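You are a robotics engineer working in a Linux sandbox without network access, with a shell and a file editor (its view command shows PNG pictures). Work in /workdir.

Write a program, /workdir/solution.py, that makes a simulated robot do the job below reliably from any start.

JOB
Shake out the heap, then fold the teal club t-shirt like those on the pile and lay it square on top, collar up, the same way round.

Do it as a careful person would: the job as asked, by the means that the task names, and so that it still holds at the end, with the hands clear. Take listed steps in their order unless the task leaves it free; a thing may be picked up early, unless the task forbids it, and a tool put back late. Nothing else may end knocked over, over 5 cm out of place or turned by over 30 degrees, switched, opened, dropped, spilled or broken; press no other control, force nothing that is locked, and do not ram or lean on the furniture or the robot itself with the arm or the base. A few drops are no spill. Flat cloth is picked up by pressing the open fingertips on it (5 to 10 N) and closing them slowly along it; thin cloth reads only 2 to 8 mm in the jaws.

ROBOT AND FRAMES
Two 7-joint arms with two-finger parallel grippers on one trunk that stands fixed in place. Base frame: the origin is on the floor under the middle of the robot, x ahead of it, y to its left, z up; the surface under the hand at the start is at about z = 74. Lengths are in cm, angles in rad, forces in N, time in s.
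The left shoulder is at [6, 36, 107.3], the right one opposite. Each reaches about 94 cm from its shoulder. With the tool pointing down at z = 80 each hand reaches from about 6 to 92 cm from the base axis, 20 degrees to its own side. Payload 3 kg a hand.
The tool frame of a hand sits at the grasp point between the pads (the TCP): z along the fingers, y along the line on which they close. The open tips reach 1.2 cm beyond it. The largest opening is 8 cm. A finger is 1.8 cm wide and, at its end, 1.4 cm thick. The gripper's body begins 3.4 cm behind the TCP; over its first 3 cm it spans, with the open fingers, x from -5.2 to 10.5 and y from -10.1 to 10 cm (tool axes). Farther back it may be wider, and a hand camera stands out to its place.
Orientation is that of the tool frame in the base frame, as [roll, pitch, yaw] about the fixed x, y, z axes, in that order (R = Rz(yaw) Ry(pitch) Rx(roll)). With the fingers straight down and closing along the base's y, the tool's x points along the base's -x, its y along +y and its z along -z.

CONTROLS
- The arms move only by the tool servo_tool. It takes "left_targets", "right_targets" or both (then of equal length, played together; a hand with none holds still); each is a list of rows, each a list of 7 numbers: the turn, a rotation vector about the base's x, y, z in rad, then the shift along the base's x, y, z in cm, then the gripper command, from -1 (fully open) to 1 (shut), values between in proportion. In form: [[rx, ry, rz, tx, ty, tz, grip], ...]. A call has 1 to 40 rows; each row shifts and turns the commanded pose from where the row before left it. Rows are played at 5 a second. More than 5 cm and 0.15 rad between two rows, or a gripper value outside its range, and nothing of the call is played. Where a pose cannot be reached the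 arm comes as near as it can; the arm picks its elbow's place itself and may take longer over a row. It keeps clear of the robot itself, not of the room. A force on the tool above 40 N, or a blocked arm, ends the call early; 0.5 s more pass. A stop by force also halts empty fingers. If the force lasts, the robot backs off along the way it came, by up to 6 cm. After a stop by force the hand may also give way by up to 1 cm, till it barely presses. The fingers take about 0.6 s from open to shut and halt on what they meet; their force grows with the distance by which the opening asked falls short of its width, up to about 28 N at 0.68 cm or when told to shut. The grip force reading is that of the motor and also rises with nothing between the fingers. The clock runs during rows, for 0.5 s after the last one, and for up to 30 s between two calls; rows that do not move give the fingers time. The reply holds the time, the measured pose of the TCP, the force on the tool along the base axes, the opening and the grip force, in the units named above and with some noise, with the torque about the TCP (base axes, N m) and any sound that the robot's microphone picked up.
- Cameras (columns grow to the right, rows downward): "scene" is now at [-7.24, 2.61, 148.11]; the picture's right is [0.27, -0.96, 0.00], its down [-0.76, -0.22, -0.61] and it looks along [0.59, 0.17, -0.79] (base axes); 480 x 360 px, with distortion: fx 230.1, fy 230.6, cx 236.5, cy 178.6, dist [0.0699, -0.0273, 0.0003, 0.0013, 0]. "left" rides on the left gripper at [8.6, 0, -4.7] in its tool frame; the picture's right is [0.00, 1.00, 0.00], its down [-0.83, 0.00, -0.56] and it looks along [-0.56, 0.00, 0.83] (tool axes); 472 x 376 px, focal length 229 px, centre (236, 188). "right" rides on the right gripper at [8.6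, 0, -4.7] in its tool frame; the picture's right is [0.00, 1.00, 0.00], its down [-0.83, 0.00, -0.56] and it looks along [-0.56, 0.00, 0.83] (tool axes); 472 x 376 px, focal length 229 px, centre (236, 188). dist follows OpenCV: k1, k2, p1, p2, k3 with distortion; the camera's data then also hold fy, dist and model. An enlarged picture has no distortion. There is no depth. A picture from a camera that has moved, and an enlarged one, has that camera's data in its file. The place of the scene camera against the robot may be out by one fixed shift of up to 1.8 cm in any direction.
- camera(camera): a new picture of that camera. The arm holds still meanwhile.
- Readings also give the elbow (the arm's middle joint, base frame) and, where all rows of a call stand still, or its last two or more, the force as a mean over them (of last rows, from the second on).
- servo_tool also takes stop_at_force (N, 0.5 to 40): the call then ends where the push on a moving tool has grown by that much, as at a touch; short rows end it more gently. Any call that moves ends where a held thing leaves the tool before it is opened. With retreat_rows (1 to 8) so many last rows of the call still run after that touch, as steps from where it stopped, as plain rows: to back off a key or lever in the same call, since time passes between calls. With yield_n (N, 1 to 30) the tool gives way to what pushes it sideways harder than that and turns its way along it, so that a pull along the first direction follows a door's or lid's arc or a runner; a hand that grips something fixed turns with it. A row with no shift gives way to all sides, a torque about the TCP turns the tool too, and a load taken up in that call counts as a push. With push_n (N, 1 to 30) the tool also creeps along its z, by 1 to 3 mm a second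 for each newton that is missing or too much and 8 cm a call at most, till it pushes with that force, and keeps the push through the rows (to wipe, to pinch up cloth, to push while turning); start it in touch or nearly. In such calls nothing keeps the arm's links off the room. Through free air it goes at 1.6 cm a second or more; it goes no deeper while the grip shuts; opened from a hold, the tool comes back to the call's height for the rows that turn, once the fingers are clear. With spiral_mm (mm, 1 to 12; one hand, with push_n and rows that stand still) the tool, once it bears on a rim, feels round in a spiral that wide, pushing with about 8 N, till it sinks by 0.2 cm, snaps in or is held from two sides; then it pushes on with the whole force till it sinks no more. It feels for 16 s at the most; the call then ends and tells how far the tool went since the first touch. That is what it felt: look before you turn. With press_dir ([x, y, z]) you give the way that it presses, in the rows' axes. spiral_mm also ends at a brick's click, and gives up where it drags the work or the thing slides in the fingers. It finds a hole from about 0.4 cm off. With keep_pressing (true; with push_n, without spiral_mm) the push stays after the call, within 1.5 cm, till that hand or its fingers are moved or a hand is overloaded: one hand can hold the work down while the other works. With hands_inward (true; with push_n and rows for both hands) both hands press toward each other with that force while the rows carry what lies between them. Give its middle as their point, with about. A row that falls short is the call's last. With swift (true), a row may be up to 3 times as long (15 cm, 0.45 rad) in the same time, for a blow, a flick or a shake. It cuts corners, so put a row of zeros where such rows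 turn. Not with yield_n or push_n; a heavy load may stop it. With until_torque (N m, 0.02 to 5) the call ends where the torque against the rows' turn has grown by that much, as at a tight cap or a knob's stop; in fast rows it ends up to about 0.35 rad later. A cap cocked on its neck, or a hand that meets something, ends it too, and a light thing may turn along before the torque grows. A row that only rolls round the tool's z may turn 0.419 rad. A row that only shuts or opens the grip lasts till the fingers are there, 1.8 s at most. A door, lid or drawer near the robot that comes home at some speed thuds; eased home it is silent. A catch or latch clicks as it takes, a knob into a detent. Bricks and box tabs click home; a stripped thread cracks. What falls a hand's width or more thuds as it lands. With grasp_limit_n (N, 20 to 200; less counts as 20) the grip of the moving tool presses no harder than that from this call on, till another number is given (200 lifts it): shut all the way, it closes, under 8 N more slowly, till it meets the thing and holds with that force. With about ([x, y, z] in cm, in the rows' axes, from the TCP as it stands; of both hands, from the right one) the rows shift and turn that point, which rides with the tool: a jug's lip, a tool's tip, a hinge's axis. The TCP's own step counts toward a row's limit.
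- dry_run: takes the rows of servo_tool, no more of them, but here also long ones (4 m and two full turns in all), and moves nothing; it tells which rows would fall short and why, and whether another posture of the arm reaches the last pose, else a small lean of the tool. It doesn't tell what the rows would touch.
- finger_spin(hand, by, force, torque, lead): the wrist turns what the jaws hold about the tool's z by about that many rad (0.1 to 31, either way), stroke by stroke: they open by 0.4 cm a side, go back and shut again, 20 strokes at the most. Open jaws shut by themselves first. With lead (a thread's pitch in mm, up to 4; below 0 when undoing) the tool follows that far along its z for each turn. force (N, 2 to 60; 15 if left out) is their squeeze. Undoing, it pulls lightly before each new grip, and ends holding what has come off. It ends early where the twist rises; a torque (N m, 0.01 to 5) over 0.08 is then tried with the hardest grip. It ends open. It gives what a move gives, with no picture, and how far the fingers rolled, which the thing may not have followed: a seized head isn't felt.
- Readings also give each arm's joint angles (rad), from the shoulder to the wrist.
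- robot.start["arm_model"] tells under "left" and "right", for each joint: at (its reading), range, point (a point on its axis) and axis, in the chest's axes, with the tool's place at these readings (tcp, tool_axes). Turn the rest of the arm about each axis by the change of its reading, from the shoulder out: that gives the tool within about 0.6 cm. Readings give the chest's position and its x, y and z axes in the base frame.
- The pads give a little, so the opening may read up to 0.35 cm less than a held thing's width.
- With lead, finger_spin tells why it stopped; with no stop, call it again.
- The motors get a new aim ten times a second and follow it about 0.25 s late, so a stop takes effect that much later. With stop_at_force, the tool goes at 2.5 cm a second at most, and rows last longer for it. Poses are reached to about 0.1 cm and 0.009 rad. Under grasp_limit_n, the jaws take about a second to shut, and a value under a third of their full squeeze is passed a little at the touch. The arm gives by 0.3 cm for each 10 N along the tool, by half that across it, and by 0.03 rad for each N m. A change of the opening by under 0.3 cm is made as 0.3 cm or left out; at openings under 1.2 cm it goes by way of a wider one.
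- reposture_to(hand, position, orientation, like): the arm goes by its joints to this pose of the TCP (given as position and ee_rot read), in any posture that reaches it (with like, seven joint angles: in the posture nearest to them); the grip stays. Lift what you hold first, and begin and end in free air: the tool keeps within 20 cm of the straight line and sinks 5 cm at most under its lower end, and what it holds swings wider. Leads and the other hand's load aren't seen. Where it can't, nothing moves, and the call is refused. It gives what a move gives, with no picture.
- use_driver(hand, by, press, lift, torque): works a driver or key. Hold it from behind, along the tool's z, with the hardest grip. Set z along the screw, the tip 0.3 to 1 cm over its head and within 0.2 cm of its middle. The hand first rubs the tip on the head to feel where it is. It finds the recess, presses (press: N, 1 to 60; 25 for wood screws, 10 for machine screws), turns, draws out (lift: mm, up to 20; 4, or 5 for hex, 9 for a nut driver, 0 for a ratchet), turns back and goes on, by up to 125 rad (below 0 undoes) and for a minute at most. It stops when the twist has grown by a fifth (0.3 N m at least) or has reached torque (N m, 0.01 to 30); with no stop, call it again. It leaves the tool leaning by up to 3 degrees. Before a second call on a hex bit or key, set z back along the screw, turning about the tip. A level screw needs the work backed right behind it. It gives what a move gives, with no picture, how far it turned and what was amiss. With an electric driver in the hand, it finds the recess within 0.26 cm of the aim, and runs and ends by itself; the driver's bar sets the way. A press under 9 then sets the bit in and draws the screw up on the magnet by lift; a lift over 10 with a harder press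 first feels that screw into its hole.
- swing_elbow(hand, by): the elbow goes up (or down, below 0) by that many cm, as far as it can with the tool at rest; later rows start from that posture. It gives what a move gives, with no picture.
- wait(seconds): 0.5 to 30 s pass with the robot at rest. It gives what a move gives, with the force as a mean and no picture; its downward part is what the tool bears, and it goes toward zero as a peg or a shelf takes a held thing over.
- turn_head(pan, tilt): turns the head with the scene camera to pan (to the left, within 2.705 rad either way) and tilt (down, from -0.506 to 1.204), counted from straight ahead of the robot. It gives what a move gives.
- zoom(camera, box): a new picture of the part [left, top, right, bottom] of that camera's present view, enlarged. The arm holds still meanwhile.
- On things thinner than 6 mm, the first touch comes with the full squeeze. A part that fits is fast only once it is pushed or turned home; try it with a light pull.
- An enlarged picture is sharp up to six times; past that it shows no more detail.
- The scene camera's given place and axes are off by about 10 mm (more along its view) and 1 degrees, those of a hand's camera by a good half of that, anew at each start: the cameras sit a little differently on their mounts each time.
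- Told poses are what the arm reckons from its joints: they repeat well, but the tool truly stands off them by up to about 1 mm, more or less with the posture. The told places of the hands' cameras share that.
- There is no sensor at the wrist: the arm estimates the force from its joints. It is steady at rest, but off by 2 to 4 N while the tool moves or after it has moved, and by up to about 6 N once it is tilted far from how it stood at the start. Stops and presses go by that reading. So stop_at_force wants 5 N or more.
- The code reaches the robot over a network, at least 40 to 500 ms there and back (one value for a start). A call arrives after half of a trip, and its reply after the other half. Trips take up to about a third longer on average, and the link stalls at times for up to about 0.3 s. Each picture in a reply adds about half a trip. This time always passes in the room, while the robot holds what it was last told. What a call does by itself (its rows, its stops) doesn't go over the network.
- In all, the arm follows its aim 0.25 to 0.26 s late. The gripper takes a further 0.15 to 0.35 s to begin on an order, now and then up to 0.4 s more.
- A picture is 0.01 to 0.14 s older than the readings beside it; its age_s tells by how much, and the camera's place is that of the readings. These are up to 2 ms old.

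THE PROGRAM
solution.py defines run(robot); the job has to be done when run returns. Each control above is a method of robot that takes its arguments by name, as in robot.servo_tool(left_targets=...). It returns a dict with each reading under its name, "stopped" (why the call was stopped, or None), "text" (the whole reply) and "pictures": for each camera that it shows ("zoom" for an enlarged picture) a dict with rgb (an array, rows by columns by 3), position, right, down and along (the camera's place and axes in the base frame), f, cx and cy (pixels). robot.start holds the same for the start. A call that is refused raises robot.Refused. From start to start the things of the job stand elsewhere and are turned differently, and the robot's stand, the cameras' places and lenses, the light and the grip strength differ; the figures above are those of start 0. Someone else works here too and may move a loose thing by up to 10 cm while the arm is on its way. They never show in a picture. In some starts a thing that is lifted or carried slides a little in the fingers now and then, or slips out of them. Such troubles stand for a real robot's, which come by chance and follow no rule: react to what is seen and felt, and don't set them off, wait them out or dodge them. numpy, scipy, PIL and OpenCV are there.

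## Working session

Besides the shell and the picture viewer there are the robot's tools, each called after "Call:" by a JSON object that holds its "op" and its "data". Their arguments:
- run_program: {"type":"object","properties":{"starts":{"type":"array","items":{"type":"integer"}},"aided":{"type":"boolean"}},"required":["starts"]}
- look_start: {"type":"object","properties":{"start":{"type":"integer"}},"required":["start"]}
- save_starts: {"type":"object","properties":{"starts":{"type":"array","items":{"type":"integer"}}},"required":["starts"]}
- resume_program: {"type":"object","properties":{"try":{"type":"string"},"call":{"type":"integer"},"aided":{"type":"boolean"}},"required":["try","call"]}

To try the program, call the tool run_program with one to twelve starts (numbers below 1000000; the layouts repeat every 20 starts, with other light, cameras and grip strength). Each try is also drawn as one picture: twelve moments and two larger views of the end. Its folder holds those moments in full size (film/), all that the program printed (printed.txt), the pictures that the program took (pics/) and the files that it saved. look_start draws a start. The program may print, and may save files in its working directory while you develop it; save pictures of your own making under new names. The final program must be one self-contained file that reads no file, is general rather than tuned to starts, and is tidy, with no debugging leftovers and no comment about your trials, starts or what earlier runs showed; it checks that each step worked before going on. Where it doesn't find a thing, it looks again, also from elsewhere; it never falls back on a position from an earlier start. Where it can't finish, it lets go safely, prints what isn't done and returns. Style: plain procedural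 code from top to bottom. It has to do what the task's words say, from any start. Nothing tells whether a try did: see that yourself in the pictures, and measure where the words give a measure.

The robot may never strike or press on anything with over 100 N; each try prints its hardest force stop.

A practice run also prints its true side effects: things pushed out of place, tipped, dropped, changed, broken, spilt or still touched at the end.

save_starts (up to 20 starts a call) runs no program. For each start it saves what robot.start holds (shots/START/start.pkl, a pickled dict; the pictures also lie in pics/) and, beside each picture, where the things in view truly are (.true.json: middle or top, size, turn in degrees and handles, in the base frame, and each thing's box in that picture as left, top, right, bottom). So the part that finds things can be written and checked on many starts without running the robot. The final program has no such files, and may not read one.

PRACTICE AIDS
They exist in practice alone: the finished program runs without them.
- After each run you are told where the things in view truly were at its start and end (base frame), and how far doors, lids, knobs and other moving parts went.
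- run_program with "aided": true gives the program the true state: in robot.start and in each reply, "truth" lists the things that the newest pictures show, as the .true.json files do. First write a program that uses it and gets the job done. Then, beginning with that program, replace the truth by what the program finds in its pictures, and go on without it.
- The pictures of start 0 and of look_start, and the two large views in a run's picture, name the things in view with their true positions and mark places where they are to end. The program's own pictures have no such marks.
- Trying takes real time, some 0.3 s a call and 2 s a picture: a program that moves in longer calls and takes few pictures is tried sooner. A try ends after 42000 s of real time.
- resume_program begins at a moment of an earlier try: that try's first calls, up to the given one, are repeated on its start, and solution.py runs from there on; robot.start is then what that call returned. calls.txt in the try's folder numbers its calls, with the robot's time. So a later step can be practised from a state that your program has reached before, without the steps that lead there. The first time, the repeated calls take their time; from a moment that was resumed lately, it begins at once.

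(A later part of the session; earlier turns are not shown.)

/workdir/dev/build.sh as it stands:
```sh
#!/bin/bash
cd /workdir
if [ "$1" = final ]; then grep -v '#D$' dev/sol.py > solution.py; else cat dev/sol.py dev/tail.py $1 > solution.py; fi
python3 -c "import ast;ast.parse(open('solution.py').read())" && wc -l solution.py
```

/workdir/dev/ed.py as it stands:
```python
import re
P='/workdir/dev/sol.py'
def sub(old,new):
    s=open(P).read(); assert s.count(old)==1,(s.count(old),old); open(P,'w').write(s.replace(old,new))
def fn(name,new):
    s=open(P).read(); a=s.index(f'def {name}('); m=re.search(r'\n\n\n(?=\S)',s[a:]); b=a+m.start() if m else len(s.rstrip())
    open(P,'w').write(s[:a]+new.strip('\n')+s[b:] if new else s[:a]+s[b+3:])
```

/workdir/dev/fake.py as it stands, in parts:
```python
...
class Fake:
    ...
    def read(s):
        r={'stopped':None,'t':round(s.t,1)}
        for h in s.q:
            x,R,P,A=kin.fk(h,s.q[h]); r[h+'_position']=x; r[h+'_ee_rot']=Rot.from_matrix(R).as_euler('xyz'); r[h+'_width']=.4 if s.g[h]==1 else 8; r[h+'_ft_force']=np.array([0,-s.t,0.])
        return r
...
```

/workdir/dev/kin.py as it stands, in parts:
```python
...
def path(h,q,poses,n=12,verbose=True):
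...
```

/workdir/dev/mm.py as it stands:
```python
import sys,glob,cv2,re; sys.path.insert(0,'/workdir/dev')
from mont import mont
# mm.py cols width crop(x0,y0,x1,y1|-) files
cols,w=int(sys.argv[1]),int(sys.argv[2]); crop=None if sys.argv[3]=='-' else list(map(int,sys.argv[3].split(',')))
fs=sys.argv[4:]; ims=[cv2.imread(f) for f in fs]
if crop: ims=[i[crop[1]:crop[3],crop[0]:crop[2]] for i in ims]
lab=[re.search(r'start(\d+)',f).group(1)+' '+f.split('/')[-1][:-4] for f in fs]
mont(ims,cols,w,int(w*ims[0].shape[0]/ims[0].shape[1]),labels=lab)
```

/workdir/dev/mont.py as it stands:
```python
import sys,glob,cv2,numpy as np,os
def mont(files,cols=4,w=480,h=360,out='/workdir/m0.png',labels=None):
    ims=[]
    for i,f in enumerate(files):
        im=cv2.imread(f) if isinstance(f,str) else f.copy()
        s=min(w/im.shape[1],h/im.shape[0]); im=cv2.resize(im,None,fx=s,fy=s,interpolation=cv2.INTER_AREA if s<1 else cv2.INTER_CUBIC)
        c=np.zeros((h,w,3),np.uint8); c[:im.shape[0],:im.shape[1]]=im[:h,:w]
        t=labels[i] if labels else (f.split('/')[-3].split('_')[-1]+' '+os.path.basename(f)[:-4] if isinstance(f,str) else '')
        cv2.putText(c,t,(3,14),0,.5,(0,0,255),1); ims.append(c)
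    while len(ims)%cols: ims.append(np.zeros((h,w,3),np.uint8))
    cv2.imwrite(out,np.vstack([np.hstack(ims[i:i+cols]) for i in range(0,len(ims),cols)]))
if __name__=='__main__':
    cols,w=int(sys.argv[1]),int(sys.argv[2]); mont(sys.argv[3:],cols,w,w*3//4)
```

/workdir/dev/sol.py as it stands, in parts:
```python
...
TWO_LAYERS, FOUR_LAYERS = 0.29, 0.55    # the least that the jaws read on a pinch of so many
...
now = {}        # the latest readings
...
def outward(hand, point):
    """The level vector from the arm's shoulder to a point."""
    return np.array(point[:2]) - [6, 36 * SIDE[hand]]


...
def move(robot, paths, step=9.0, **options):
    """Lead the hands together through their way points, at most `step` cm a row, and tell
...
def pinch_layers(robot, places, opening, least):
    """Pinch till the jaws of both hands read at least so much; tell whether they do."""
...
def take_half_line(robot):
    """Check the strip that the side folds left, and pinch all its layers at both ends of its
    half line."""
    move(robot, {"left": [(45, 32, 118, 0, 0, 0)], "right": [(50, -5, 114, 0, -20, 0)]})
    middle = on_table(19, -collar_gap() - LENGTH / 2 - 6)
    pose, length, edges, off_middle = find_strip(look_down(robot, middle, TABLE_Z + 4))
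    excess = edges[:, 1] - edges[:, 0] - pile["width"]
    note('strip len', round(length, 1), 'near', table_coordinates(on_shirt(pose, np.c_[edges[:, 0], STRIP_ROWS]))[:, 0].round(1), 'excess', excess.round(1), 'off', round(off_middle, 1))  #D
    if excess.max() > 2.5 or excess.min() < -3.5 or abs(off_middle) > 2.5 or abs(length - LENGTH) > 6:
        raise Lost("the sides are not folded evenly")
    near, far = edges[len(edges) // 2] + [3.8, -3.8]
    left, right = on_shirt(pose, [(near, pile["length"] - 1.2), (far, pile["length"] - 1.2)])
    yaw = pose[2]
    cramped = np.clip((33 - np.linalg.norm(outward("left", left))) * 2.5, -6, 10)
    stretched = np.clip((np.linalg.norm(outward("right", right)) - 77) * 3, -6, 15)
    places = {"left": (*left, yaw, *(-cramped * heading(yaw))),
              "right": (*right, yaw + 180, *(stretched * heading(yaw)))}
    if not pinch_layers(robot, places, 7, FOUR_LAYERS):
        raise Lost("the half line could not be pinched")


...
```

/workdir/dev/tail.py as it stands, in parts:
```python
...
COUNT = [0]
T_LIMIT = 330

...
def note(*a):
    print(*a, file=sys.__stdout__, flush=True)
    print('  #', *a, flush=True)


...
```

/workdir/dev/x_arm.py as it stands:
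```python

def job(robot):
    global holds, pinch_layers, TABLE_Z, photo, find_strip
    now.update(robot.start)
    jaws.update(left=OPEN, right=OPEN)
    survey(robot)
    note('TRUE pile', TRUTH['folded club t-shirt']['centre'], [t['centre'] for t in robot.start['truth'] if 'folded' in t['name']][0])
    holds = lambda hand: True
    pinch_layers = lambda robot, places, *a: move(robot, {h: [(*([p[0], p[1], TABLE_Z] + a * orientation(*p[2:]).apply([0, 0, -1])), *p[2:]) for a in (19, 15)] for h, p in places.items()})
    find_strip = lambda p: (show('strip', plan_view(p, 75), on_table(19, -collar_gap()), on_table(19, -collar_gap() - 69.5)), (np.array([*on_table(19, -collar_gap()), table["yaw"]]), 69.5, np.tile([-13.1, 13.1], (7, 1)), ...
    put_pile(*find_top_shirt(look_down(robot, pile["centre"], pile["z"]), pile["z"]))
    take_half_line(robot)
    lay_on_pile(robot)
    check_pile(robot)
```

View /workdir/m0.png

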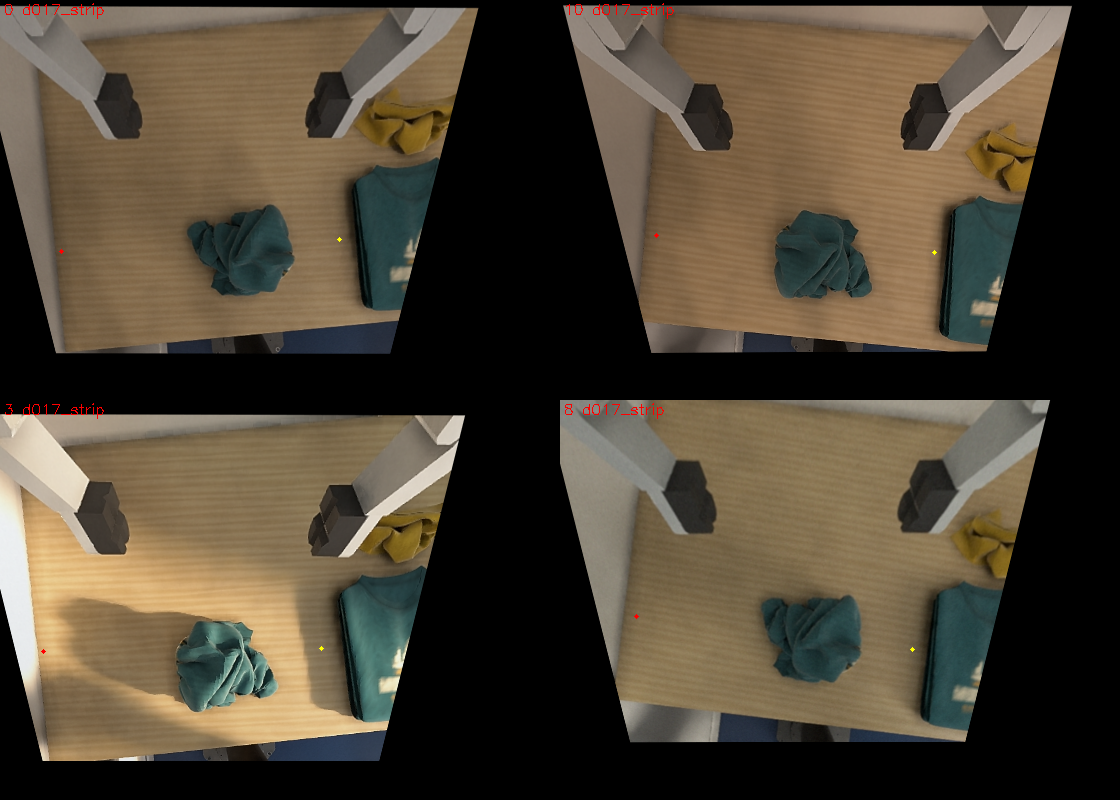

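```bash
cd /workdir; cat > /tmp/e.py <<'EOF'
import sys; sys.path.insert(0,'dev')
from ed import *
sub('''"left": [(45, 32, 118, 0, 0, 0)]''','''"left": [(33, 36, 112, 0, 0, 0)]''')
sub('''    cramped = np.clip((33 - np.linalg.norm(outward("left", left))) * 2.5, -6, 10)
    stretched = np.clip((np.linalg.norm(outward("right", right)) - 77) * 3, -6, 15)
''','''    cramped = np.clip((29.5 - np.linalg.norm(outward("left", left))) * 2.8, -8, 10)
    stretched = np.clip((np.linalg.norm(outward("right", right)) - 78) * 3, -6, 15)
''')
sub('''    if not pinch_layers(robot, places, 7, FOUR_LAYERS):
''','''    move(robot, {"right": [(*(right + [2, -12]), 95, yaw + 180, 0, 0)]})
    if not pinch_layers(robot, places, 7, FOUR_LAYERS):
''')
EOF
python3 /tmp/e.py
sed -i 's/+ a \* orientation(\*p\[2:\]).apply(\[0, 0, -1\])), \*p\[2:\]) for a in (19, 15)/+ np.array([0, 0, a])), *p[2:]) for a in (17, 15)/' dev/x_arm.py
dev/build.sh dev/x_arm.py
```

```text
1080 solution.py
```

Call:
{"op": "run_program", "data": {"starts": [3,2], "aided": true}}

```text
start 3: the program ran to its end; ended at 43 s after 31 calls; force stops 0; side effects: none; picture: runs/020_start3/film.png
truly, at the start (base frame, cm): teal club t-shirt middle [43.0, 15.6, 78.4], its own corners (two of the hem, then the upper outer ends) [[33.8, 13.8, 74.3], [43.8, 17.5, 74.2], [36.3, 2.3, 75.2], [35.5, 20.7, 74.1]], the middle of its top edge [54.2, 13.6, 74.4], 12% lying open; folded club t-shirt middle [49.4, -29.4, 76.9], turned -81.0 degrees; yellow cloth middle [77.2, -29.7, 76.6], its own corners [[75.0, -30.0, 74.1], [81.6, -39.5, 75.6], [82.6, -20.8, 76.0], [77.4, -15.8, 74.2]], 21% lying open; folded club t-shirt middle [50.1, -29.6, 74.9], turned -83.0 degrees
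truly, at the end (base frame, cm): teal club t-shirt middle [43.0, 15.6, 78.4], its own corners (two of the hem, then the upper outer ends) [[33.8, 13.8, 74.3], [43.8, 17.5, 74.2], [36.3, 2.3, 75.2], [35.5, 20.7, 74.1]], the middle of its top edge [54.2, 13.6, 74.4], 12% lying open; folded club t-shirt middle [49.4, -29.4, 76.9], turned -81.0 degrees; folded club t-shirt middle [50.1, -29.6, 74.9], turned -83.0 degrees
table 6.0 [18.1 59.5] work 0.6 [28.  61.2]
top shirt 1.0 [1.  0.3] 0
pile {'centre': [48.9, -29.6], 'yaw': 9.1, 'z': 77.4, 'length': 35.1, 'width': 28.0} free 74.6
TRUE pile [50.1, -29.6, 74.9] [49.4, -29.4, 76.9]
top shirt 1.0 [0. 0.] 0
strip len 69.5 near [5.9 5.9 5.9 5.9 5.9 5.9 5.9] excess [-1.8 -1.8 -1.8 -1.8 -1.8 -1.8 -1.8] off 0
top shirt 0.97 [0.2 0. ] 0
PLACED over far/left [-0.7 -0.4] near/right [-0.4 -0.5] t 43.1
calls 31 sim 43.1 real 39

start 2: the program ran to its end; ended at 53 s after 31 calls; force stops 0; side effects: none; picture: runs/020_start2/film.png
truly, at the start (base frame, cm): teal club t-shirt middle [47.2, 9.4, 78.4], its own corners (two of the hem, then the upper outer ends) [[56.4, 11.0, 74.3], [46.3, 7.4, 74.2], [54.0, 22.5, 75.2], [54.6, 4.1, 74.1]], the middle of its top edge [36.0, 11.5, 74.4], 12% lying open; folded club t-shirt middle [51.0, -31.9, 76.9], turned -84.0 degrees; folded club t-shirt middle [51.9, -32.2, 74.9], turned -85.0 degrees; yellow cloth middle [78.6, -32.1, 76.6], its own corners [[76.4, -32.3, 74.1], [82.9, -42.0, 75.6], [84.2, -23.3, 76.0], [79.1, -18.2, 74.2]], 21% lying open
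truly, at the end (base frame, cm): teal club t-shirt middle [47.2, 9.4, 78.4], its own corners (two of the hem, then the upper outer ends) [[56.4, 11.0, 74.3], [46.3, 7.4, 74.2], [54.0, 22.5, 75.2], [54.6, 4.1, 74.1]], the middle of its top edge [36.0, 11.5, 74.4], 12% lying open; folded club t-shirt middle [51.0, -31.9, 76.9], turned -84.0 degrees; folded club t-shirt middle [51.9, -32.2, 74.9], turned -85.0 degrees
table 5.0 [21.4 56.8] work 2.2 [28.  57.3]
top shirt 1.0 [-0.2  1. ] 0
pile {'centre': [50.5, -32.1], 'yaw': 7.1, 'z': 77.8, 'length': 34.4, 'width': 27.3} free 75.1
TRUE pile [51.9, -32.2, 74.9] [51.0, -31.9, 76.9]
top shirt 1.0 [0. 0.] 0
strip len 69.5 near [5.9 5.9 5.9 5.9 5.9 5.9 5.9] excess [-1.1 -1.1 -1.1 -1.1 -1.1 -1.1 -1.1] off 0
top shirt 0.98 [0. 0.] 0
PLACED over far/left [-0.8 -0.5] near/right [-0.4 -0.5] t 52.1
calls 31 sim 52.1 real 56
```

```bash
cd /workdir; python3 - <<'EOF'
s=open('dev/tail.py').read()
s=s.replace("""    print(*a, file=sys.__stdout__, flush=True)
""","""    global T_LIMIT
    if a[0] == 'flat':
        T_LIMIT = max(T_LIMIT, min(now['t'] + 130, T_MAX))
    if str(a[0]).split()[0] in ('LOST', 'PLACED', 'calls', 'DONE') or 'Error' in str(a[0]) and 'time limit' not in str(a[0]) or VERBOSE:
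        print(*a, file=sys.__stdout__, flush=True)
""").replace("T_LIMIT = 330","T_LIMIT, T_MAX, VERBOSE = 360, 480, False")
open('dev/tail.py','w').write(s)
EOF
dev/build.sh; cp dev/sol.py dev/sol_021.py
```

```text
1070 solution.py
```

Call:
{"op": "run_program", "data": {"starts": [0,1,2,3,4,5,6,7,9,10,11,13], "aided": true}}

```text
start 0: the program ran to its end; ended at 362 s after 151 calls; force stops 0; side effects: none; picture: runs/021_start0/film.png
truly, at the start (base frame, cm): teal club t-shirt middle [47.5, 8.2, 78.4], its own corners (two of the hem, then the upper outer ends) [[56.7, 9.8, 74.3], [46.6, 6.2, 74.2], [54.3, 21.4, 75.2], [54.9, 2.9, 74.1]], the middle of its top edge [36.3, 10.3, 74.4], 12% lying open; folded club t-shirt middle [51.4, -33.0, 76.9], turned -84.0 degrees; folded club t-shirt middle [52.3, -33.4, 74.9], turned -85.0 degrees; yellow cloth middle [79.0, -33.2, 76.6], its own corners [[76.8, -33.4, 74.1], [83.3, -43.1, 75.6], [84.5, -24.4, 76.0], [79.5, -19.3, 74.2]], 21% lying open
truly, at the end (base frame, cm): teal club t-shirt middle [35.3, 22.1, 76.1], its own corners (two of the hem, then the upper outer ends) [[35.5, 2.3, 74.2], [34.3, 0.4, 74.5], [54.0, 25.2, 74.3], [33.2, 28.6, 75.5]], the middle of its top edge [38.2, 37.8, 74.1], 30% lying open; folded club t-shirt middle [51.4, -33.0, 76.9], turned -84.0 degrees; folded club t-shirt middle [52.3, -33.4, 74.9], turned -85.0 degrees
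PLACED over far/left [-0.7  3.9] near/right [0.9 2.2] t 234.4
LOST the shirt does not lie square on the pile t 234.4
calls 151 sim 362.1 real 6801

start 1: the program ran to its end; ended at 362 s after 159 calls; force stops 0; side effects: club tee is still touched; picture: runs/021_start1/film.png
truly, at the start (base frame, cm): teal club t-shirt middle [42.7, 11.7, 78.4], its own corners (two of the hem, then the upper outer ends) [[33.3, 10.8, 74.3], [43.7, 13.6, 74.2], [34.8, -0.9, 75.2], [35.7, 17.6, 74.1]], the middle of its top edge [53.6, 8.7, 74.4], 12% lying open; folded club t-shirt middle [44.1, -32.3, 76.9], turned -89.0 degrees; folded club t-shirt middle [44.9, -32.7, 74.9], turned -90.0 degrees
truly, at the end (base frame, cm): teal club t-shirt middle [64.9, 1.5, 122.4], its own corners (two of the hem, then the upper outer ends) [[65.1, 47.1, 136.8], [63.5, 10.2, 109.9], [64.8, -39.5, 137.2], [65.4, 14.7, 92.3]], the middle of its top edge [65.0, -19.5, 105.4], 11% lying open
LOST the shirt does not lie flat t 119.7
LOST the tip of the shirt could not be pinched t 189.2
LOST the tip of the shirt could not be pinched t 232.1
LOST the tip of the shirt could not be pinched t 274.1
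calls 159 sim 361.8 real 7854

start 2: the program ran to its end; ended at 361 s after 144 calls; force stops 0; side effects: club tee is still touched; picture: runs/021_start2/film.png
truly, at the start (base frame, cm): teal club t-shirt middle [47.2, 9.4, 78.4], its own corners (two of the hem, then the upper outer ends) [[56.4, 11.0, 74.3], [46.3, 7.4, 74.2], [54.0, 22.5, 75.2], [54.6, 4.1, 74.1]], the middle of its top edge [36.0, 11.5, 74.4], 12% lying open; folded club t-shirt middle [51.0, -31.9, 76.9], turned -84.0 degrees; folded club t-shirt middle [51.9, -32.2, 74.9], turned -85.0 degrees; yellow cloth middle [78.6, -32.1, 76.6], its own corners [[76.4, -32.3, 74.1], [82.9, -42.0, 75.6], [84.2, -23.3, 76.0], [79.1, -18.2, 74.2]], 21% lying open
truly, at the end (base frame, cm): teal club t-shirt middle [65.5, 12.4, 129.1], its own corners (two of the hem, then the upper outer ends) [[66.4, -2.3, 118.6], [66.6, -8.9, 126.1], [67.8, -17.7, 138.0], [65.0, 49.3, 136.9]], the middle of its top edge [68.5, 19.1, 125.4], 18% lying open
PLACED over far/left [-0.8  1.8] near/right [0.8 2.9] t 241.4
LOST the shirt does not lie square on the pile t 241.4
calls 144 sim 360.8 real 6566

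start 3: the program ran to its end; ended at 363 s after 156 calls; force stops 0; side effects: club tee is still touched; picture: runs/021_start3/film.png
truly, at the start (base frame, cm): teal club t-shirt middle [43.0, 15.6, 78.4], its own corners (two of the hem, then the upper outer ends) [[33.8, 13.8, 74.3], [43.8, 17.5, 74.2], [36.3, 2.3, 75.2], [35.5, 20.7, 74.1]], the middle of its top edge [54.2, 13.6, 74.4], 12% lying open; folded club t-shirt middle [49.4, -29.4, 76.9], turned -81.0 degrees; yellow cloth middle [77.2, -29.7, 76.6], its own corners [[75.0, -30.0, 74.1], [81.6, -39.5, 75.6], [82.6, -20.8, 76.0], [77.4, -15.8, 74.2]], 21% lying open; folded club t-shirt middle [50.1, -29.6, 74.9], turned -83.0 degrees
truly, at the end (base frame, cm): teal club t-shirt middle [39.8, 11.4, 77.5], its own corners (two of the hem, then the upper outer ends) [[51.0, 19.9, 74.1], [32.3, 50.2, 82.9], [67.2, 23.4, 74.3], [32.5, -26.2, 84.3]], the middle of its top edge [50.2, -10.6, 74.2], 47% lying open; folded club t-shirt middle [49.4, -29.4, 76.9], turned -81.0 degrees; folded club t-shirt middle [50.1, -29.6, 74.9], turned -83.0 degrees
calls 156 sim 363.3 real 8333

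start 4: the program ran to its end; ended at 485 s after 196 calls; force stops 0; side effects: club tee is still touched; picture: runs/021_start4/film.png
truly, at the start (base frame, cm): teal club t-shirt middle [45.2, 11.9, 78.4], its own corners (two of the hem, then the upper outer ends) [[35.9, 10.8, 74.3], [46.2, 13.7, 74.2], [37.6, -0.9, 75.2], [38.2, 17.6, 74.1]], the middle of its top edge [56.3, 9.1, 74.4], 12% lying open; folded club t-shirt middle [47.8, -32.8, 76.9], turned -87.0 degrees
truly, at the end (base frame, cm): teal club t-shirt middle [45.3, -32.5, 79.1], its own corners (two of the hem, then the upper outer ends) [[61.4, -23.6, 79.0], [65.8, -44.3, 78.3], [52.3, -37.0, 78.5], [52.1, -28.0, 78.6]], the middle of its top edge [60.4, -31.9, 78.5], 30% lying open; folded club t-shirt middle [47.8, -32.8, 76.9], turned -87.0 degrees; folded club t-shirt middle [48.7, -33.2, 74.9], turned -89.0 degrees; yellow cloth middle [75.9, -35.8, 76.6], its own corners [[73.7, -35.9, 74.1], [79.5, -46.0, 75.7], [82.1, -27.3, 76.0], [77.3, -22.0, 74.2]], 21% lying open
LOST the arms were held up t 178.8
PLACED over far/left [0.1 2. ] near/right [1.3 2. ] t 455.6
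LOST the shirt does not lie square on the pile t 455.6
calls 196 sim 484.8 real 8341

start 5: the program ran to its end; ended at 361 s after 143 calls; force stops 0; side effects: none; picture: runs/021_start5/film.png
truly, at the start (base frame, cm): teal club t-shirt middle [46.7, 7.0, 78.4], its own corners (two of the hem, then the upper outer ends) [[56.0, 8.0, 74.3], [45.7, 5.2, 74.2], [54.4, 19.7, 75.2], [53.7, 1.2, 74.1]], the middle of its top edge [35.7, 9.9, 74.4], 12% lying open; folded club t-shirt middle [47.5, -34.3, 76.9], turned -88.0 degrees; folded club t-shirt middle [48.4, -34.7, 74.9], turned -90.0 degrees; yellow cloth middle [75.1, -36.6, 76.6], its own corners [[72.8, -36.6, 74.1], [78.6, -46.7, 75.6], [81.2, -28.1, 76.0], [76.5, -22.7, 74.2]], 21% lying open
truly, at the end (base frame, cm): teal club t-shirt middle [50.7, 19.9, 78.3], its own corners (two of the hem, then the upper outer ends) [[46.2, 21.2, 75.2], [39.3, 19.0, 75.2], [58.2, 12.9, 74.2], [43.9, 25.9, 75.8]], the middle of its top edge [58.0, 24.7, 75.8], 14% lying open; folded club t-shirt middle [47.5, -34.4, 76.9], turned -88.0 degrees; folded club t-shirt middle [48.4, -34.7, 74.9], turned -90.0 degrees
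PLACED over far/left [-1.   2.1] near/right [1.1 2.9] t 312.1
LOST the shirt does not lie square on the pile t 312.1
calls 143 sim 360.6 real 6368

start 6: the program ran to its end; ended at 361 s after 144 calls; force stops 1, the hardest at 40 N; side effects: club tee is still touched; picture: runs/021_start6/film.png
truly, at the start (base frame, cm): teal club t-shirt middle [45.0, 8.8, 78.4], its own corners (two of the hem, then the upper outer ends) [[54.3, 10.3, 74.3], [44.1, 6.8, 74.2], [52.0, 21.9, 75.2], [52.3, 3.4, 74.1]], the middle of its top edge [33.9, 11.0, 74.4], 12% lying open; folded club t-shirt middle [48.5, -34.4, 76.9], turned -83.0 degrees; folded club t-shirt middle [49.2, -34.5, 74.9], turned -85.0 degrees
truly, at the end (base frame, cm): teal club t-shirt middle [65.3, 9.9, 121.7], its own corners (two of the hem, then the upper outer ends) [[63.1, 32.8, 122.4], [66.9, 33.0, 128.0], [63.2, -1.6, 104.8], [74.0, -4.8, 110.6]], the middle of its top edge [68.0, -6.3, 128.5], 25% lying open
PLACED over far/left [-0.7  3.2] near/right [1.8 3. ] t 249.2
LOST the shirt does not lie square on the pile t 249.2
calls 144 sim 361.1 real 6980

start 7: the program ran to its end; ended at 361 s after 147 calls; force stops 0; side effects: club tee is still touched; picture: runs/021_start7/film.png
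truly, at the start (base frame, cm): teal club t-shirt middle [44.9, 6.1, 78.4], its own corners (two of the hem, then the upper outer ends) [[54.2, 7.2, 74.3], [43.9, 4.3, 74.2], [52.5, 18.9, 75.2], [52.0, 0.4, 74.1]], the middle of its top edge [33.9, 8.9, 74.4], 12% lying open; yellow cloth middle [73.8, -37.1, 76.6], its own corners [[71.5, -37.2, 74.1], [77.4, -47.3, 75.6], [79.8, -28.6, 76.0], [75.1, -23.3, 74.2]], 21% lying open; folded club t-shirt middle [45.7, -34.2, 76.9], turned -87.0 degrees; folded club t-shirt middle [46.5, -34.6, 74.9], turned -88.0 degrees
truly, at the end (base frame, cm): teal club t-shirt middle [36.4, 8.7, 76.0], its own corners (two of the hem, then the upper outer ends) [[39.4, 41.3, 74.5], [40.6, 45.1, 74.4], [54.5, -5.4, 74.1], [48.9, -12.4, 74.3]], the middle of its top edge [31.5, -20.4, 83.5], 35% lying open; folded club t-shirt middle [45.7, -34.2, 76.9], turned -87.0 degrees; folded club t-shirt middle [46.5, -34.6, 74.9], turned -88.0 degrees
PLACED over far/left [-0.7  4.2] near/right [1.7 3.3] t 239.6
LOST the shirt does not lie square on the pile t 239.6
calls 147 sim 360.7 real 7333

start 9: the program ran to its end; ended at 362 s after 158 calls; force stops 0; side effects: club tee is still touched; picture: runs/021_start9/film.png
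truly, at the start (base frame, cm): teal club t-shirt middle [48.5, -0.2, 78.4], its own corners (two of the hem, then the upper outer ends) [[57.9, -0.5, 74.3], [47.2, -1.9, 74.2], [57.9, 11.3, 75.2], [54.6, -6.9, 74.1]], the middle of its top edge [38.0, 4.2, 74.4], 12% lying open; folded club t-shirt middle [44.4, -34.1, 76.9], turned -95.0 degrees; folded club t-shirt middle [45.0, -34.4, 74.9], turned -96.0 degrees; yellow cloth middle [70.6, -47.2, 76.6], its own corners [[68.4, -47.0, 74.1], [72.8, -57.8, 75.6], [77.9, -39.7, 76.0], [74.0, -33.7, 74.2]], 21% lying open
truly, at the end (base frame, cm): teal club t-shirt middle [54.6, 13.7, 98.2], its own corners (two of the hem, then the upper outer ends) [[49.3, 10.1, 81.3], [54.2, 7.8, 80.7], [64.2, 10.0, 91.1], [54.6, 19.1, 94.1]], the middle of its top edge [56.5, 21.7, 98.4], 11% lying open
PLACED over far/left [-0.4  3.3] near/right [1. 3.] t 233.8
LOST the shirt does not lie square on the pile t 233.8
LOST the tip of the shirt could not be pinched t 312.0
LOST the tip of the shirt could not be pinched t 351.8
calls 158 sim 361.8 real 7230

start 10: the program ran to its end; ended at 481 s after 183 calls; force stops 0; side effects: none; picture: runs/021_start10/film.png
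truly, at the start (base frame, cm): teal club t-shirt middle [45.0, 5.9, 78.4], its own corners (two of the hem, then the upper outer ends) [[35.7, 6.0, 74.3], [46.3, 7.6, 74.2], [35.9, -5.8, 75.2], [38.7, 12.4, 74.1]], the middle of its top edge [55.6, 1.8, 74.4], 12% lying open; folded club t-shirt middle [42.5, -40.0, 76.9], turned -94.0 degrees; folded club t-shirt middle [43.3, -40.4, 74.9], turned -96.0 degrees; yellow cloth middle [69.6, -45.3, 76.6], its own corners [[67.3, -45.1, 74.1], [71.9, -55.8, 75.6], [76.6, -37.6, 76.0], [72.6, -31.7, 74.2]], 21% lying open
truly, at the end (base frame, cm): teal club t-shirt middle [40.0, -40.4, 79.0], its own corners (two of the hem, then the upper outer ends) [[56.3, -33.9, 78.8], [55.5, -56.1, 76.8], [47.4, -45.2, 78.8], [49.1, -38.8, 78.5]], the middle of its top edge [57.1, -41.6, 78.3], 31% lying open; folded club t-shirt middle [42.5, -40.0, 76.9], turned -94.0 degrees; folded club t-shirt middle [43.3, -40.4, 74.9], turned -96.0 degrees; yellow cloth middle [69.6, -45.2, 76.6], its own corners [[67.3, -45.1, 74.1], [71.9, -55.8, 75.6], [76.7, -37.6, 76.0], [72.6, -31.7, 74.2]], 21% lying open
LOST the shirt does not lie flat t 133.9
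PLACED over far/left [-0.7  2.7] near/right [1.4 3.8] t 463.6
LOST the shirt does not lie square on the pile t 463.6
calls 183 sim 480.7 real 7962

start 11: the program ran to its end; ended at 361 s after 145 calls; force stops 0; side effects: club tee is still touched; picture: runs/021_start11/film.png
truly, at the start (base frame, cm): teal club t-shirt middle [45.5, 6.9, 78.4], its own corners (two of the hem, then the upper outer ends) [[54.8, 8.1, 74.3], [44.6, 5.1, 74.2], [53.0, 19.8, 75.2], [52.7, 1.3, 74.1]], the middle of its top edge [34.5, 9.6, 74.4], 12% lying open; folded club t-shirt middle [47.3, -32.8, 76.9], turned -85.0 degrees; folded club t-shirt middle [48.0, -33.0, 74.9], turned -86.0 degrees; yellow cloth middle [75.0, -35.9, 76.6], its own corners [[72.8, -36.1, 74.1], [78.8, -46.0, 75.6], [80.9, -27.4, 76.0], [76.1, -22.1, 74.2]], 21% lying open
truly, at the end (base frame, cm): teal club t-shirt middle [40.2, -0.2, 76.0], its own corners (two of the hem, then the upper outer ends) [[36.6, 36.8, 74.4], [54.0, 12.5, 75.8], [31.4, -33.3, 83.8], [66.8, 13.5, 74.4]], the middle of its top edge [50.5, -18.2, 76.3], 48% lying open; folded club t-shirt middle [47.3, -32.8, 76.9], turned -85.0 degrees; folded club t-shirt middle [48.0, -33.0, 74.9], turned -86.0 degrees; yellow cloth middle [74.9, -35.9, 76.6], its own corners [[72.8, -36.1, 74.1], [78.7, -46.1, 75.8], [81.0, -27.4, 76.0], [76.1, -22.1, 74.2]], 21% lying open
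PLACED over far/left [-0.6  2.3] near/right [2.2 3.2] t 243.4
LOST the shirt does not lie square on the pile t 243.4
calls 145 sim 361.0 real 6561

start 13: the program ran to its end; ended at 395 s after 163 calls; force stops 0; side effects: club tee is still touched; picture: runs/021_start13/film.png
truly, at the start (base frame, cm): teal club t-shirt middle [45.5, 7.4, 78.4], its own corners (two of the hem, then the upper outer ends) [[36.2, 6.9, 74.3], [46.6, 9.3, 74.2], [37.2, -4.9, 75.2], [38.8, 13.6, 74.1]], the middle of its top edge [56.4, 4.0, 74.4], 12% lying open; folded club t-shirt middle [46.1, -38.5, 76.9], turned -91.0 degrees; folded club t-shirt middle [46.9, -38.9, 74.9], turned -92.0 degrees; yellow cloth middle [73.5, -42.0, 76.6], its own corners [[71.2, -41.9, 74.1], [76.5, -52.3, 75.6], [80.0, -33.8, 76.0], [75.6, -28.2, 74.2]], 21% lying open
truly, at the end (base frame, cm): teal club t-shirt middle [51.2, 18.6, 106.6], its own corners (two of the hem, then the upper outer ends) [[48.6, 25.9, 81.5], [40.5, 19.2, 80.7], [60.7, 15.5, 103.8], [46.9, 22.6, 105.1]], the middle of its top edge [54.7, 23.1, 113.3], 9% lying open
PLACED over far/left [-0.8  2.2] near/right [1.6 4.2] t 349.2
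LOST the shirt does not lie square on the pile t 349.2
calls 163 sim 394.5 real 7278
```

```bash
cd /workdir; for s in 0 2 4 5 6 7 9 10 11 13; do echo "== $s"; grep "# \(flat\|strip\|pinch pinch_layers\|top shirt\|PLACED\)" runs/021_start$s/log.txt | tail -n +2 | sed -e 's/(\[[^]]*\], /(/g' -e 's/pinch pinch_layers/P/' | cut -c1-130; done; fs=""; for s in 0 2 4 5 6 7 9 10 11 13; do fs="$fs $(ls runs/021_start$s/d*pile.png | tail -1)"; done; python3 dev/mm.py 5 380 310,140,520,380 $fs
```

```text
== 0
  # flat 0.51 0.17 [43.2 52.6  7.3] [47.9 55.4 -0.8] print 0.0
  # P {'l': (0.37), 'r': (0.37)} [(75.45, 8.3), (75.56, 7.3)] 9.0 
  # flat 0.28 0.09 [43.4 53.9  8.4] [46.3 55.3  4.6] print 111.0625
  # P {'l': (0.33), 'r': (0.37)} [(75.44, 7.4), (75.59, 7.9)] 4.2 
  # top shirt 1.0 [0. 0.] 0
  # strip len 67.5 near [6.7 6.  5.6 5.3 4.6 4.2 4.1] excess [-0.3 -0.3 -0.3 -0.3  0.2  0.5  0.2] off -0.3
  # P {'l': (0.77), 'r': (0.81)} [(75.73, 8.5), (75.68, 6.7)] 8.8 
  # top shirt 0.95 [-2.2 -0. ] 1
  # PLACED over far/left [-0.7  3.9] near/right [0.9 2.2] t 234.4
== 2
  # flat 0.7 0.16 [38.6 49.6 17.2] [44.2 56.   5.9] print 0.0
  # P {'l': (0.41), 'r': (0.32)} [(75.48, 9.5), (75.5, 5.6)] 3.2 
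  # flat 0.39 0.08 [41.8 54.4  9.6] [44.4 57.   5.5] print 93.9375
  # P {'l': (0.42), 'r': (0.39)} [(75.49, 6.1), (75.63, 6.7)] 8.2 
  # top shirt 1.0 [0. 0.] 0
  # strip len 68.4 near [7.3 6.7 6.1 5.7 5.7 5.1 5. ] excess [ 0.2 -0.1 -0.1 -0.1 -0.1  0.4  0.2] off 0.0
  # P {'l': (0.75), 'r': (0.7)} [(75.77, 5.6), (75.72, 6.8)] 9.3 
  # top shirt 0.95 [-1.5 -0. ] 1
  # PLACED over far/left [-0.8  1.8] near/right [0.8 2.9] t 241.4
== 4
  # flat 0.62 0.36 [41.1 49.2  6.4] [ 51.   58.5 -10.8] print 105.125
  # P {'l': (0.39), 'r': (0.33)} [(75.39, 9.1), (75.93, 6.3)] 13.2 
  # top shirt 1.0 [0. 0.] 0
  # strip len 67.4 near [6.9 6.5 6.1 5.2 4.5 4.1 4.2] excess [-0.1 -1.1 -3.4 -3.4 -1.8 -0.4  0.7] off 0.4
  # P {'l': (0.75), 'r': (0.82)} [(75.74, 6.1), (75.85, 6.2)] 5.2 
  # flat 0.36 0.09 [43.  50.7  7.3] [46.8 54.4  0.6] print 0.0
  # P {'l': (0.34), 'r': (0.32)} [(75.41, 7.9), (75.6, 5.7)] 8.6 
  # flat 0.27 0.1 [41.9 52.   8.6] [44.9 55.   3.7] print 112.1875
  # P {'l': (0.34), 'r': (0.32)} [(75.4, 7.0), (75.64, 6.5)] 8.0 
  # top shirt 1.0 [0. 0.] 0
  # strip len 68.9 near [7.  6.  5.6 4.9 4.5 4.3 4.6] excess [ 0.4  1.   1.   1.4  1.2  0.7 -0. ] off 1.4
  # P {'l': (0.65), 'r': (0.79)} [(75.75, 6.8), (75.73, 6.3)] 8.8 
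  # top shirt 0.94 [-2.8 -1.7] 0
  # PLACED over far/left [0.1 2. ] near/right [1.3 2. ] t 455.6
== 5
  # flat 0.49 0.07 [41.2 52.2  3. ] [45.6 54.7 -4.9] print 0.0
  # P {'l': (0.39), 'r': (0.42)} [(75.47, 5.9), (75.59, 5.4)] 12.9 
  # flat 0.32 0.12 [40.8 51.5  4.7] [43.1 53.3  0.7] print 96.8125
  # P {'l': (0.36), 'r': (0.36)} [(75.45, 7.1), (75.59, 5.9)] 7.9 
  # top shirt 1.0 [0. 0.] 0
  # strip len 68.9 near [6.9 6.5 6.1 5.4 4.9 4.1 3.8] excess [1.  0.4 0.3 0.6 0.9 1.2 1.2] off 0.9
  # P {'l': (0.7), 'r': (0.76)} [(75.78, 5.7), (75.71, 6.1)] 8.9 
  # top shirt 0.94 [-1.5 -1. ] -1
  # PLACED over far/left [-1.   2.1] near/right [1.1 2.9] t 312.1
== 6
  # flat 0.34 0.09 [43.4 51.5  4.1] [47.2 54.8 -1.6] print 0.0
  # P {'l': (0.38), 'r': (0.32)} [(75.43, 5.6), (75.58, 6.0)] 8.1 
  # flat 0.4 0.09 [42.9 52.7  6.5] [45.7 55.1  2.3] print 99.4375
  # P {'l': (0.35), 'r': (0.34)} [(75.46, 6.6), (75.59, 5.9)] 13.7 
  # top shirt 1.0 [0. 0.] 0
  # strip len 69.3 near [7.9 6.9 6.2 5.4 5.  4.7 4.1] excess [0.5 0.8 0.9 1.1 1.1 0.9 1. ] off 0.1
  # P {'l': (0.77), 'r': (0.7)} [(75.76, 5.9), (75.71, 5.9)] 9.9 
  # top shirt 0.94 [-3.3  0. ] 0
  # PLACED over far/left [-0.7  3.2] near/right [1.8 3. ] t 249.2
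== 7
  # flat 0.34 0.13 [41.1 52.9  6.8] [43.9 55.9  2.3] print 0.0
  # P {'l': (0.4), 'r': (0.38)} [(75.52, 7.0), (75.51, 5.8)] 13.7 
  # flat 0.24 0.07 [40.4 53.1  8.4] [43.8 54.9  3.6] print 118.0625
  # P {'l': (0.32), 'r': (0.38)} [(75.53, 3.8), (75.59, 6.1)] 9.1 
  # top shirt 1.0 [0. 0.] 0
  # strip len 69.1 near [6.9 6.1 5.6 5.1 4.8 4.8 4.8] excess [0.3 0.5 0.5 0.7 0.6 0.1 0.3] off 0.6
  # P {'l': (0.7), 'r': (0.67)} [(75.79, 5.3), (75.72, 6.3)] 8.7 
  # top shirt 0.94 [-3.3 -1.2] 0
  # PLACED over far/left [-0.7  4.2] near/right [1.7 3.3] t 239.6
== 9
  # flat 0.45 0.24 [51.8 46.7  0.5] [56.2 51.1 -6.5] print 0.0
  # P {'l': (0.65), 'r': (0.3)} [(75.54, 3.0), (75.67, 5.1)] 8.8 
  # flat 0.33 0.19 [51.4 48.3  0.3] [54.7 50.7 -4.3] print 112.0
  # P {'l': (0.33), 'r': (0.76)} [(75.58, 4.8), (75.67, 6.1)] 12.7 
  # top shirt 1.0 [-0.  -0.2] -1
  # strip len 67.6 near [6.2 5.9 5.4 5.1 4.8 4.6 4.5] excess [0.9 0.9 1.  0.9 0.8 0.8 0.9] off -0.6
  # P {'l': (1.34), 'r': (1.32)} [(75.81, 6.2), (75.83, 7.3)] 4.2 stopped in row 7 (left hand): the held thing left the tool; the 
  # top shirt 0.96 [-2.   0.1] -2
  # PLACED over far/left [-0.4  3.3] near/right [1. 3.] t 233.8
== 10
  # flat 0.66 0.21 [46.4 42.6 -1.3] [ 64.6  48.4 -29.3] print 102.5
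  # flat 0.41 0.12 [46.2 42.9 -0.9] [ 51.7  46.1 -10.5] print 0.0
  # P {'l': (0.35), 'r': (0.4)} [(75.51, 6.1), (75.76, 5.9)] 13.1 
  # flat 0.29 0.1 [46.  45.5  4.4] [49.  47.4  0. ] print 102.8125
  # P {'l': (0.34), 'r': (0.77)} [(75.51, 7.1), (75.68, 5.5)] 8.3 
  # top shirt 1.0 [0. 0.] 0
  # strip len 68.0 near [7.2 6.6 6.1 5.6 5.2 4.9 4.8] excess [-0.   0.   0.3  0.4  0.5  0.5  0.3] off 0.5
  # P {'l': (0.77), 'r': (0.74)} [(75.79, 7.0), (75.82, 6.4)] 9.1 
  # top shirt 0.94 [-1.8 -1.4] -2
  # PLACED over far/left [-0.7  2.7] near/right [1.4 3.8] t 463.6
== 11
  # flat 0.32 0.1 [43.  53.8  7. ] [47.  56.8  0.7] print 0.0
  # P {'l': (0.36), 'r': (0.29)} [(75.55, 5.2), (75.52, 4.8)] 9.5 
  # flat 0.3 0.06 [42.3 54.1  7.8] [44.6 55.9  4.6] print 104.4375
  # P {'l': (0.36), 'r': (0.4)} [(75.61, 3.7), (75.57, 5.1)] 14.0 
  # top shirt 1.0 [0. 0.] 0
  # strip len 69.2 near [6.7 5.7 5.1 4.5 4.5 4.5 4.3] excess [0.7 1.1 1.1 1.4 1.1 0.6 0.7] off 0.6
  # P {'l': (0.76), 'r': (0.72)} [(75.78, 6.9), (75.73, 6.7)] 8.9 
  # top shirt 0.91 [-3.2 -0.9] 2
  # PLACED over far/left [-0.6  2.3] near/right [2.2 3.2] t 243.4
== 13
  # flat 0.64 0.25 [44.4 45.2  0. ] [42.4 49.1  0.7] print 0.0
  # P {'l': (0.39), 'r': (0.42)} [(75.49, 4.3), (75.53, 4.6)] 8.1 
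  # flat 0.54 0.22 [44.8 48.6  9.2] [50.4 52.1 -2.6] print 101.1875
  # P {'l': (0.34), 'r': (0.36)} [(75.48, 7.0), (75.59, 8.2)] 8.8 
  # top shirt 0.99 [ 0.3 -0.5] 2
  # strip len 68.2 near [7.3 7.  6.1 4.9 4.  3.9 3.7] excess [-0.4 -1.2 -1.1 -0.2  0.8  1.3  1.9] off -1.0
  # P {'l': (0.7), 'r': (0.75)} [(75.75, 7.1), (75.72, 5.9)] 9.0 
  # top shirt 0.89 [-0.5 -0.5] -5
  # PLACED over far/left [-0.8  2.2] near/right [1.6 4.2] t 349.2
```

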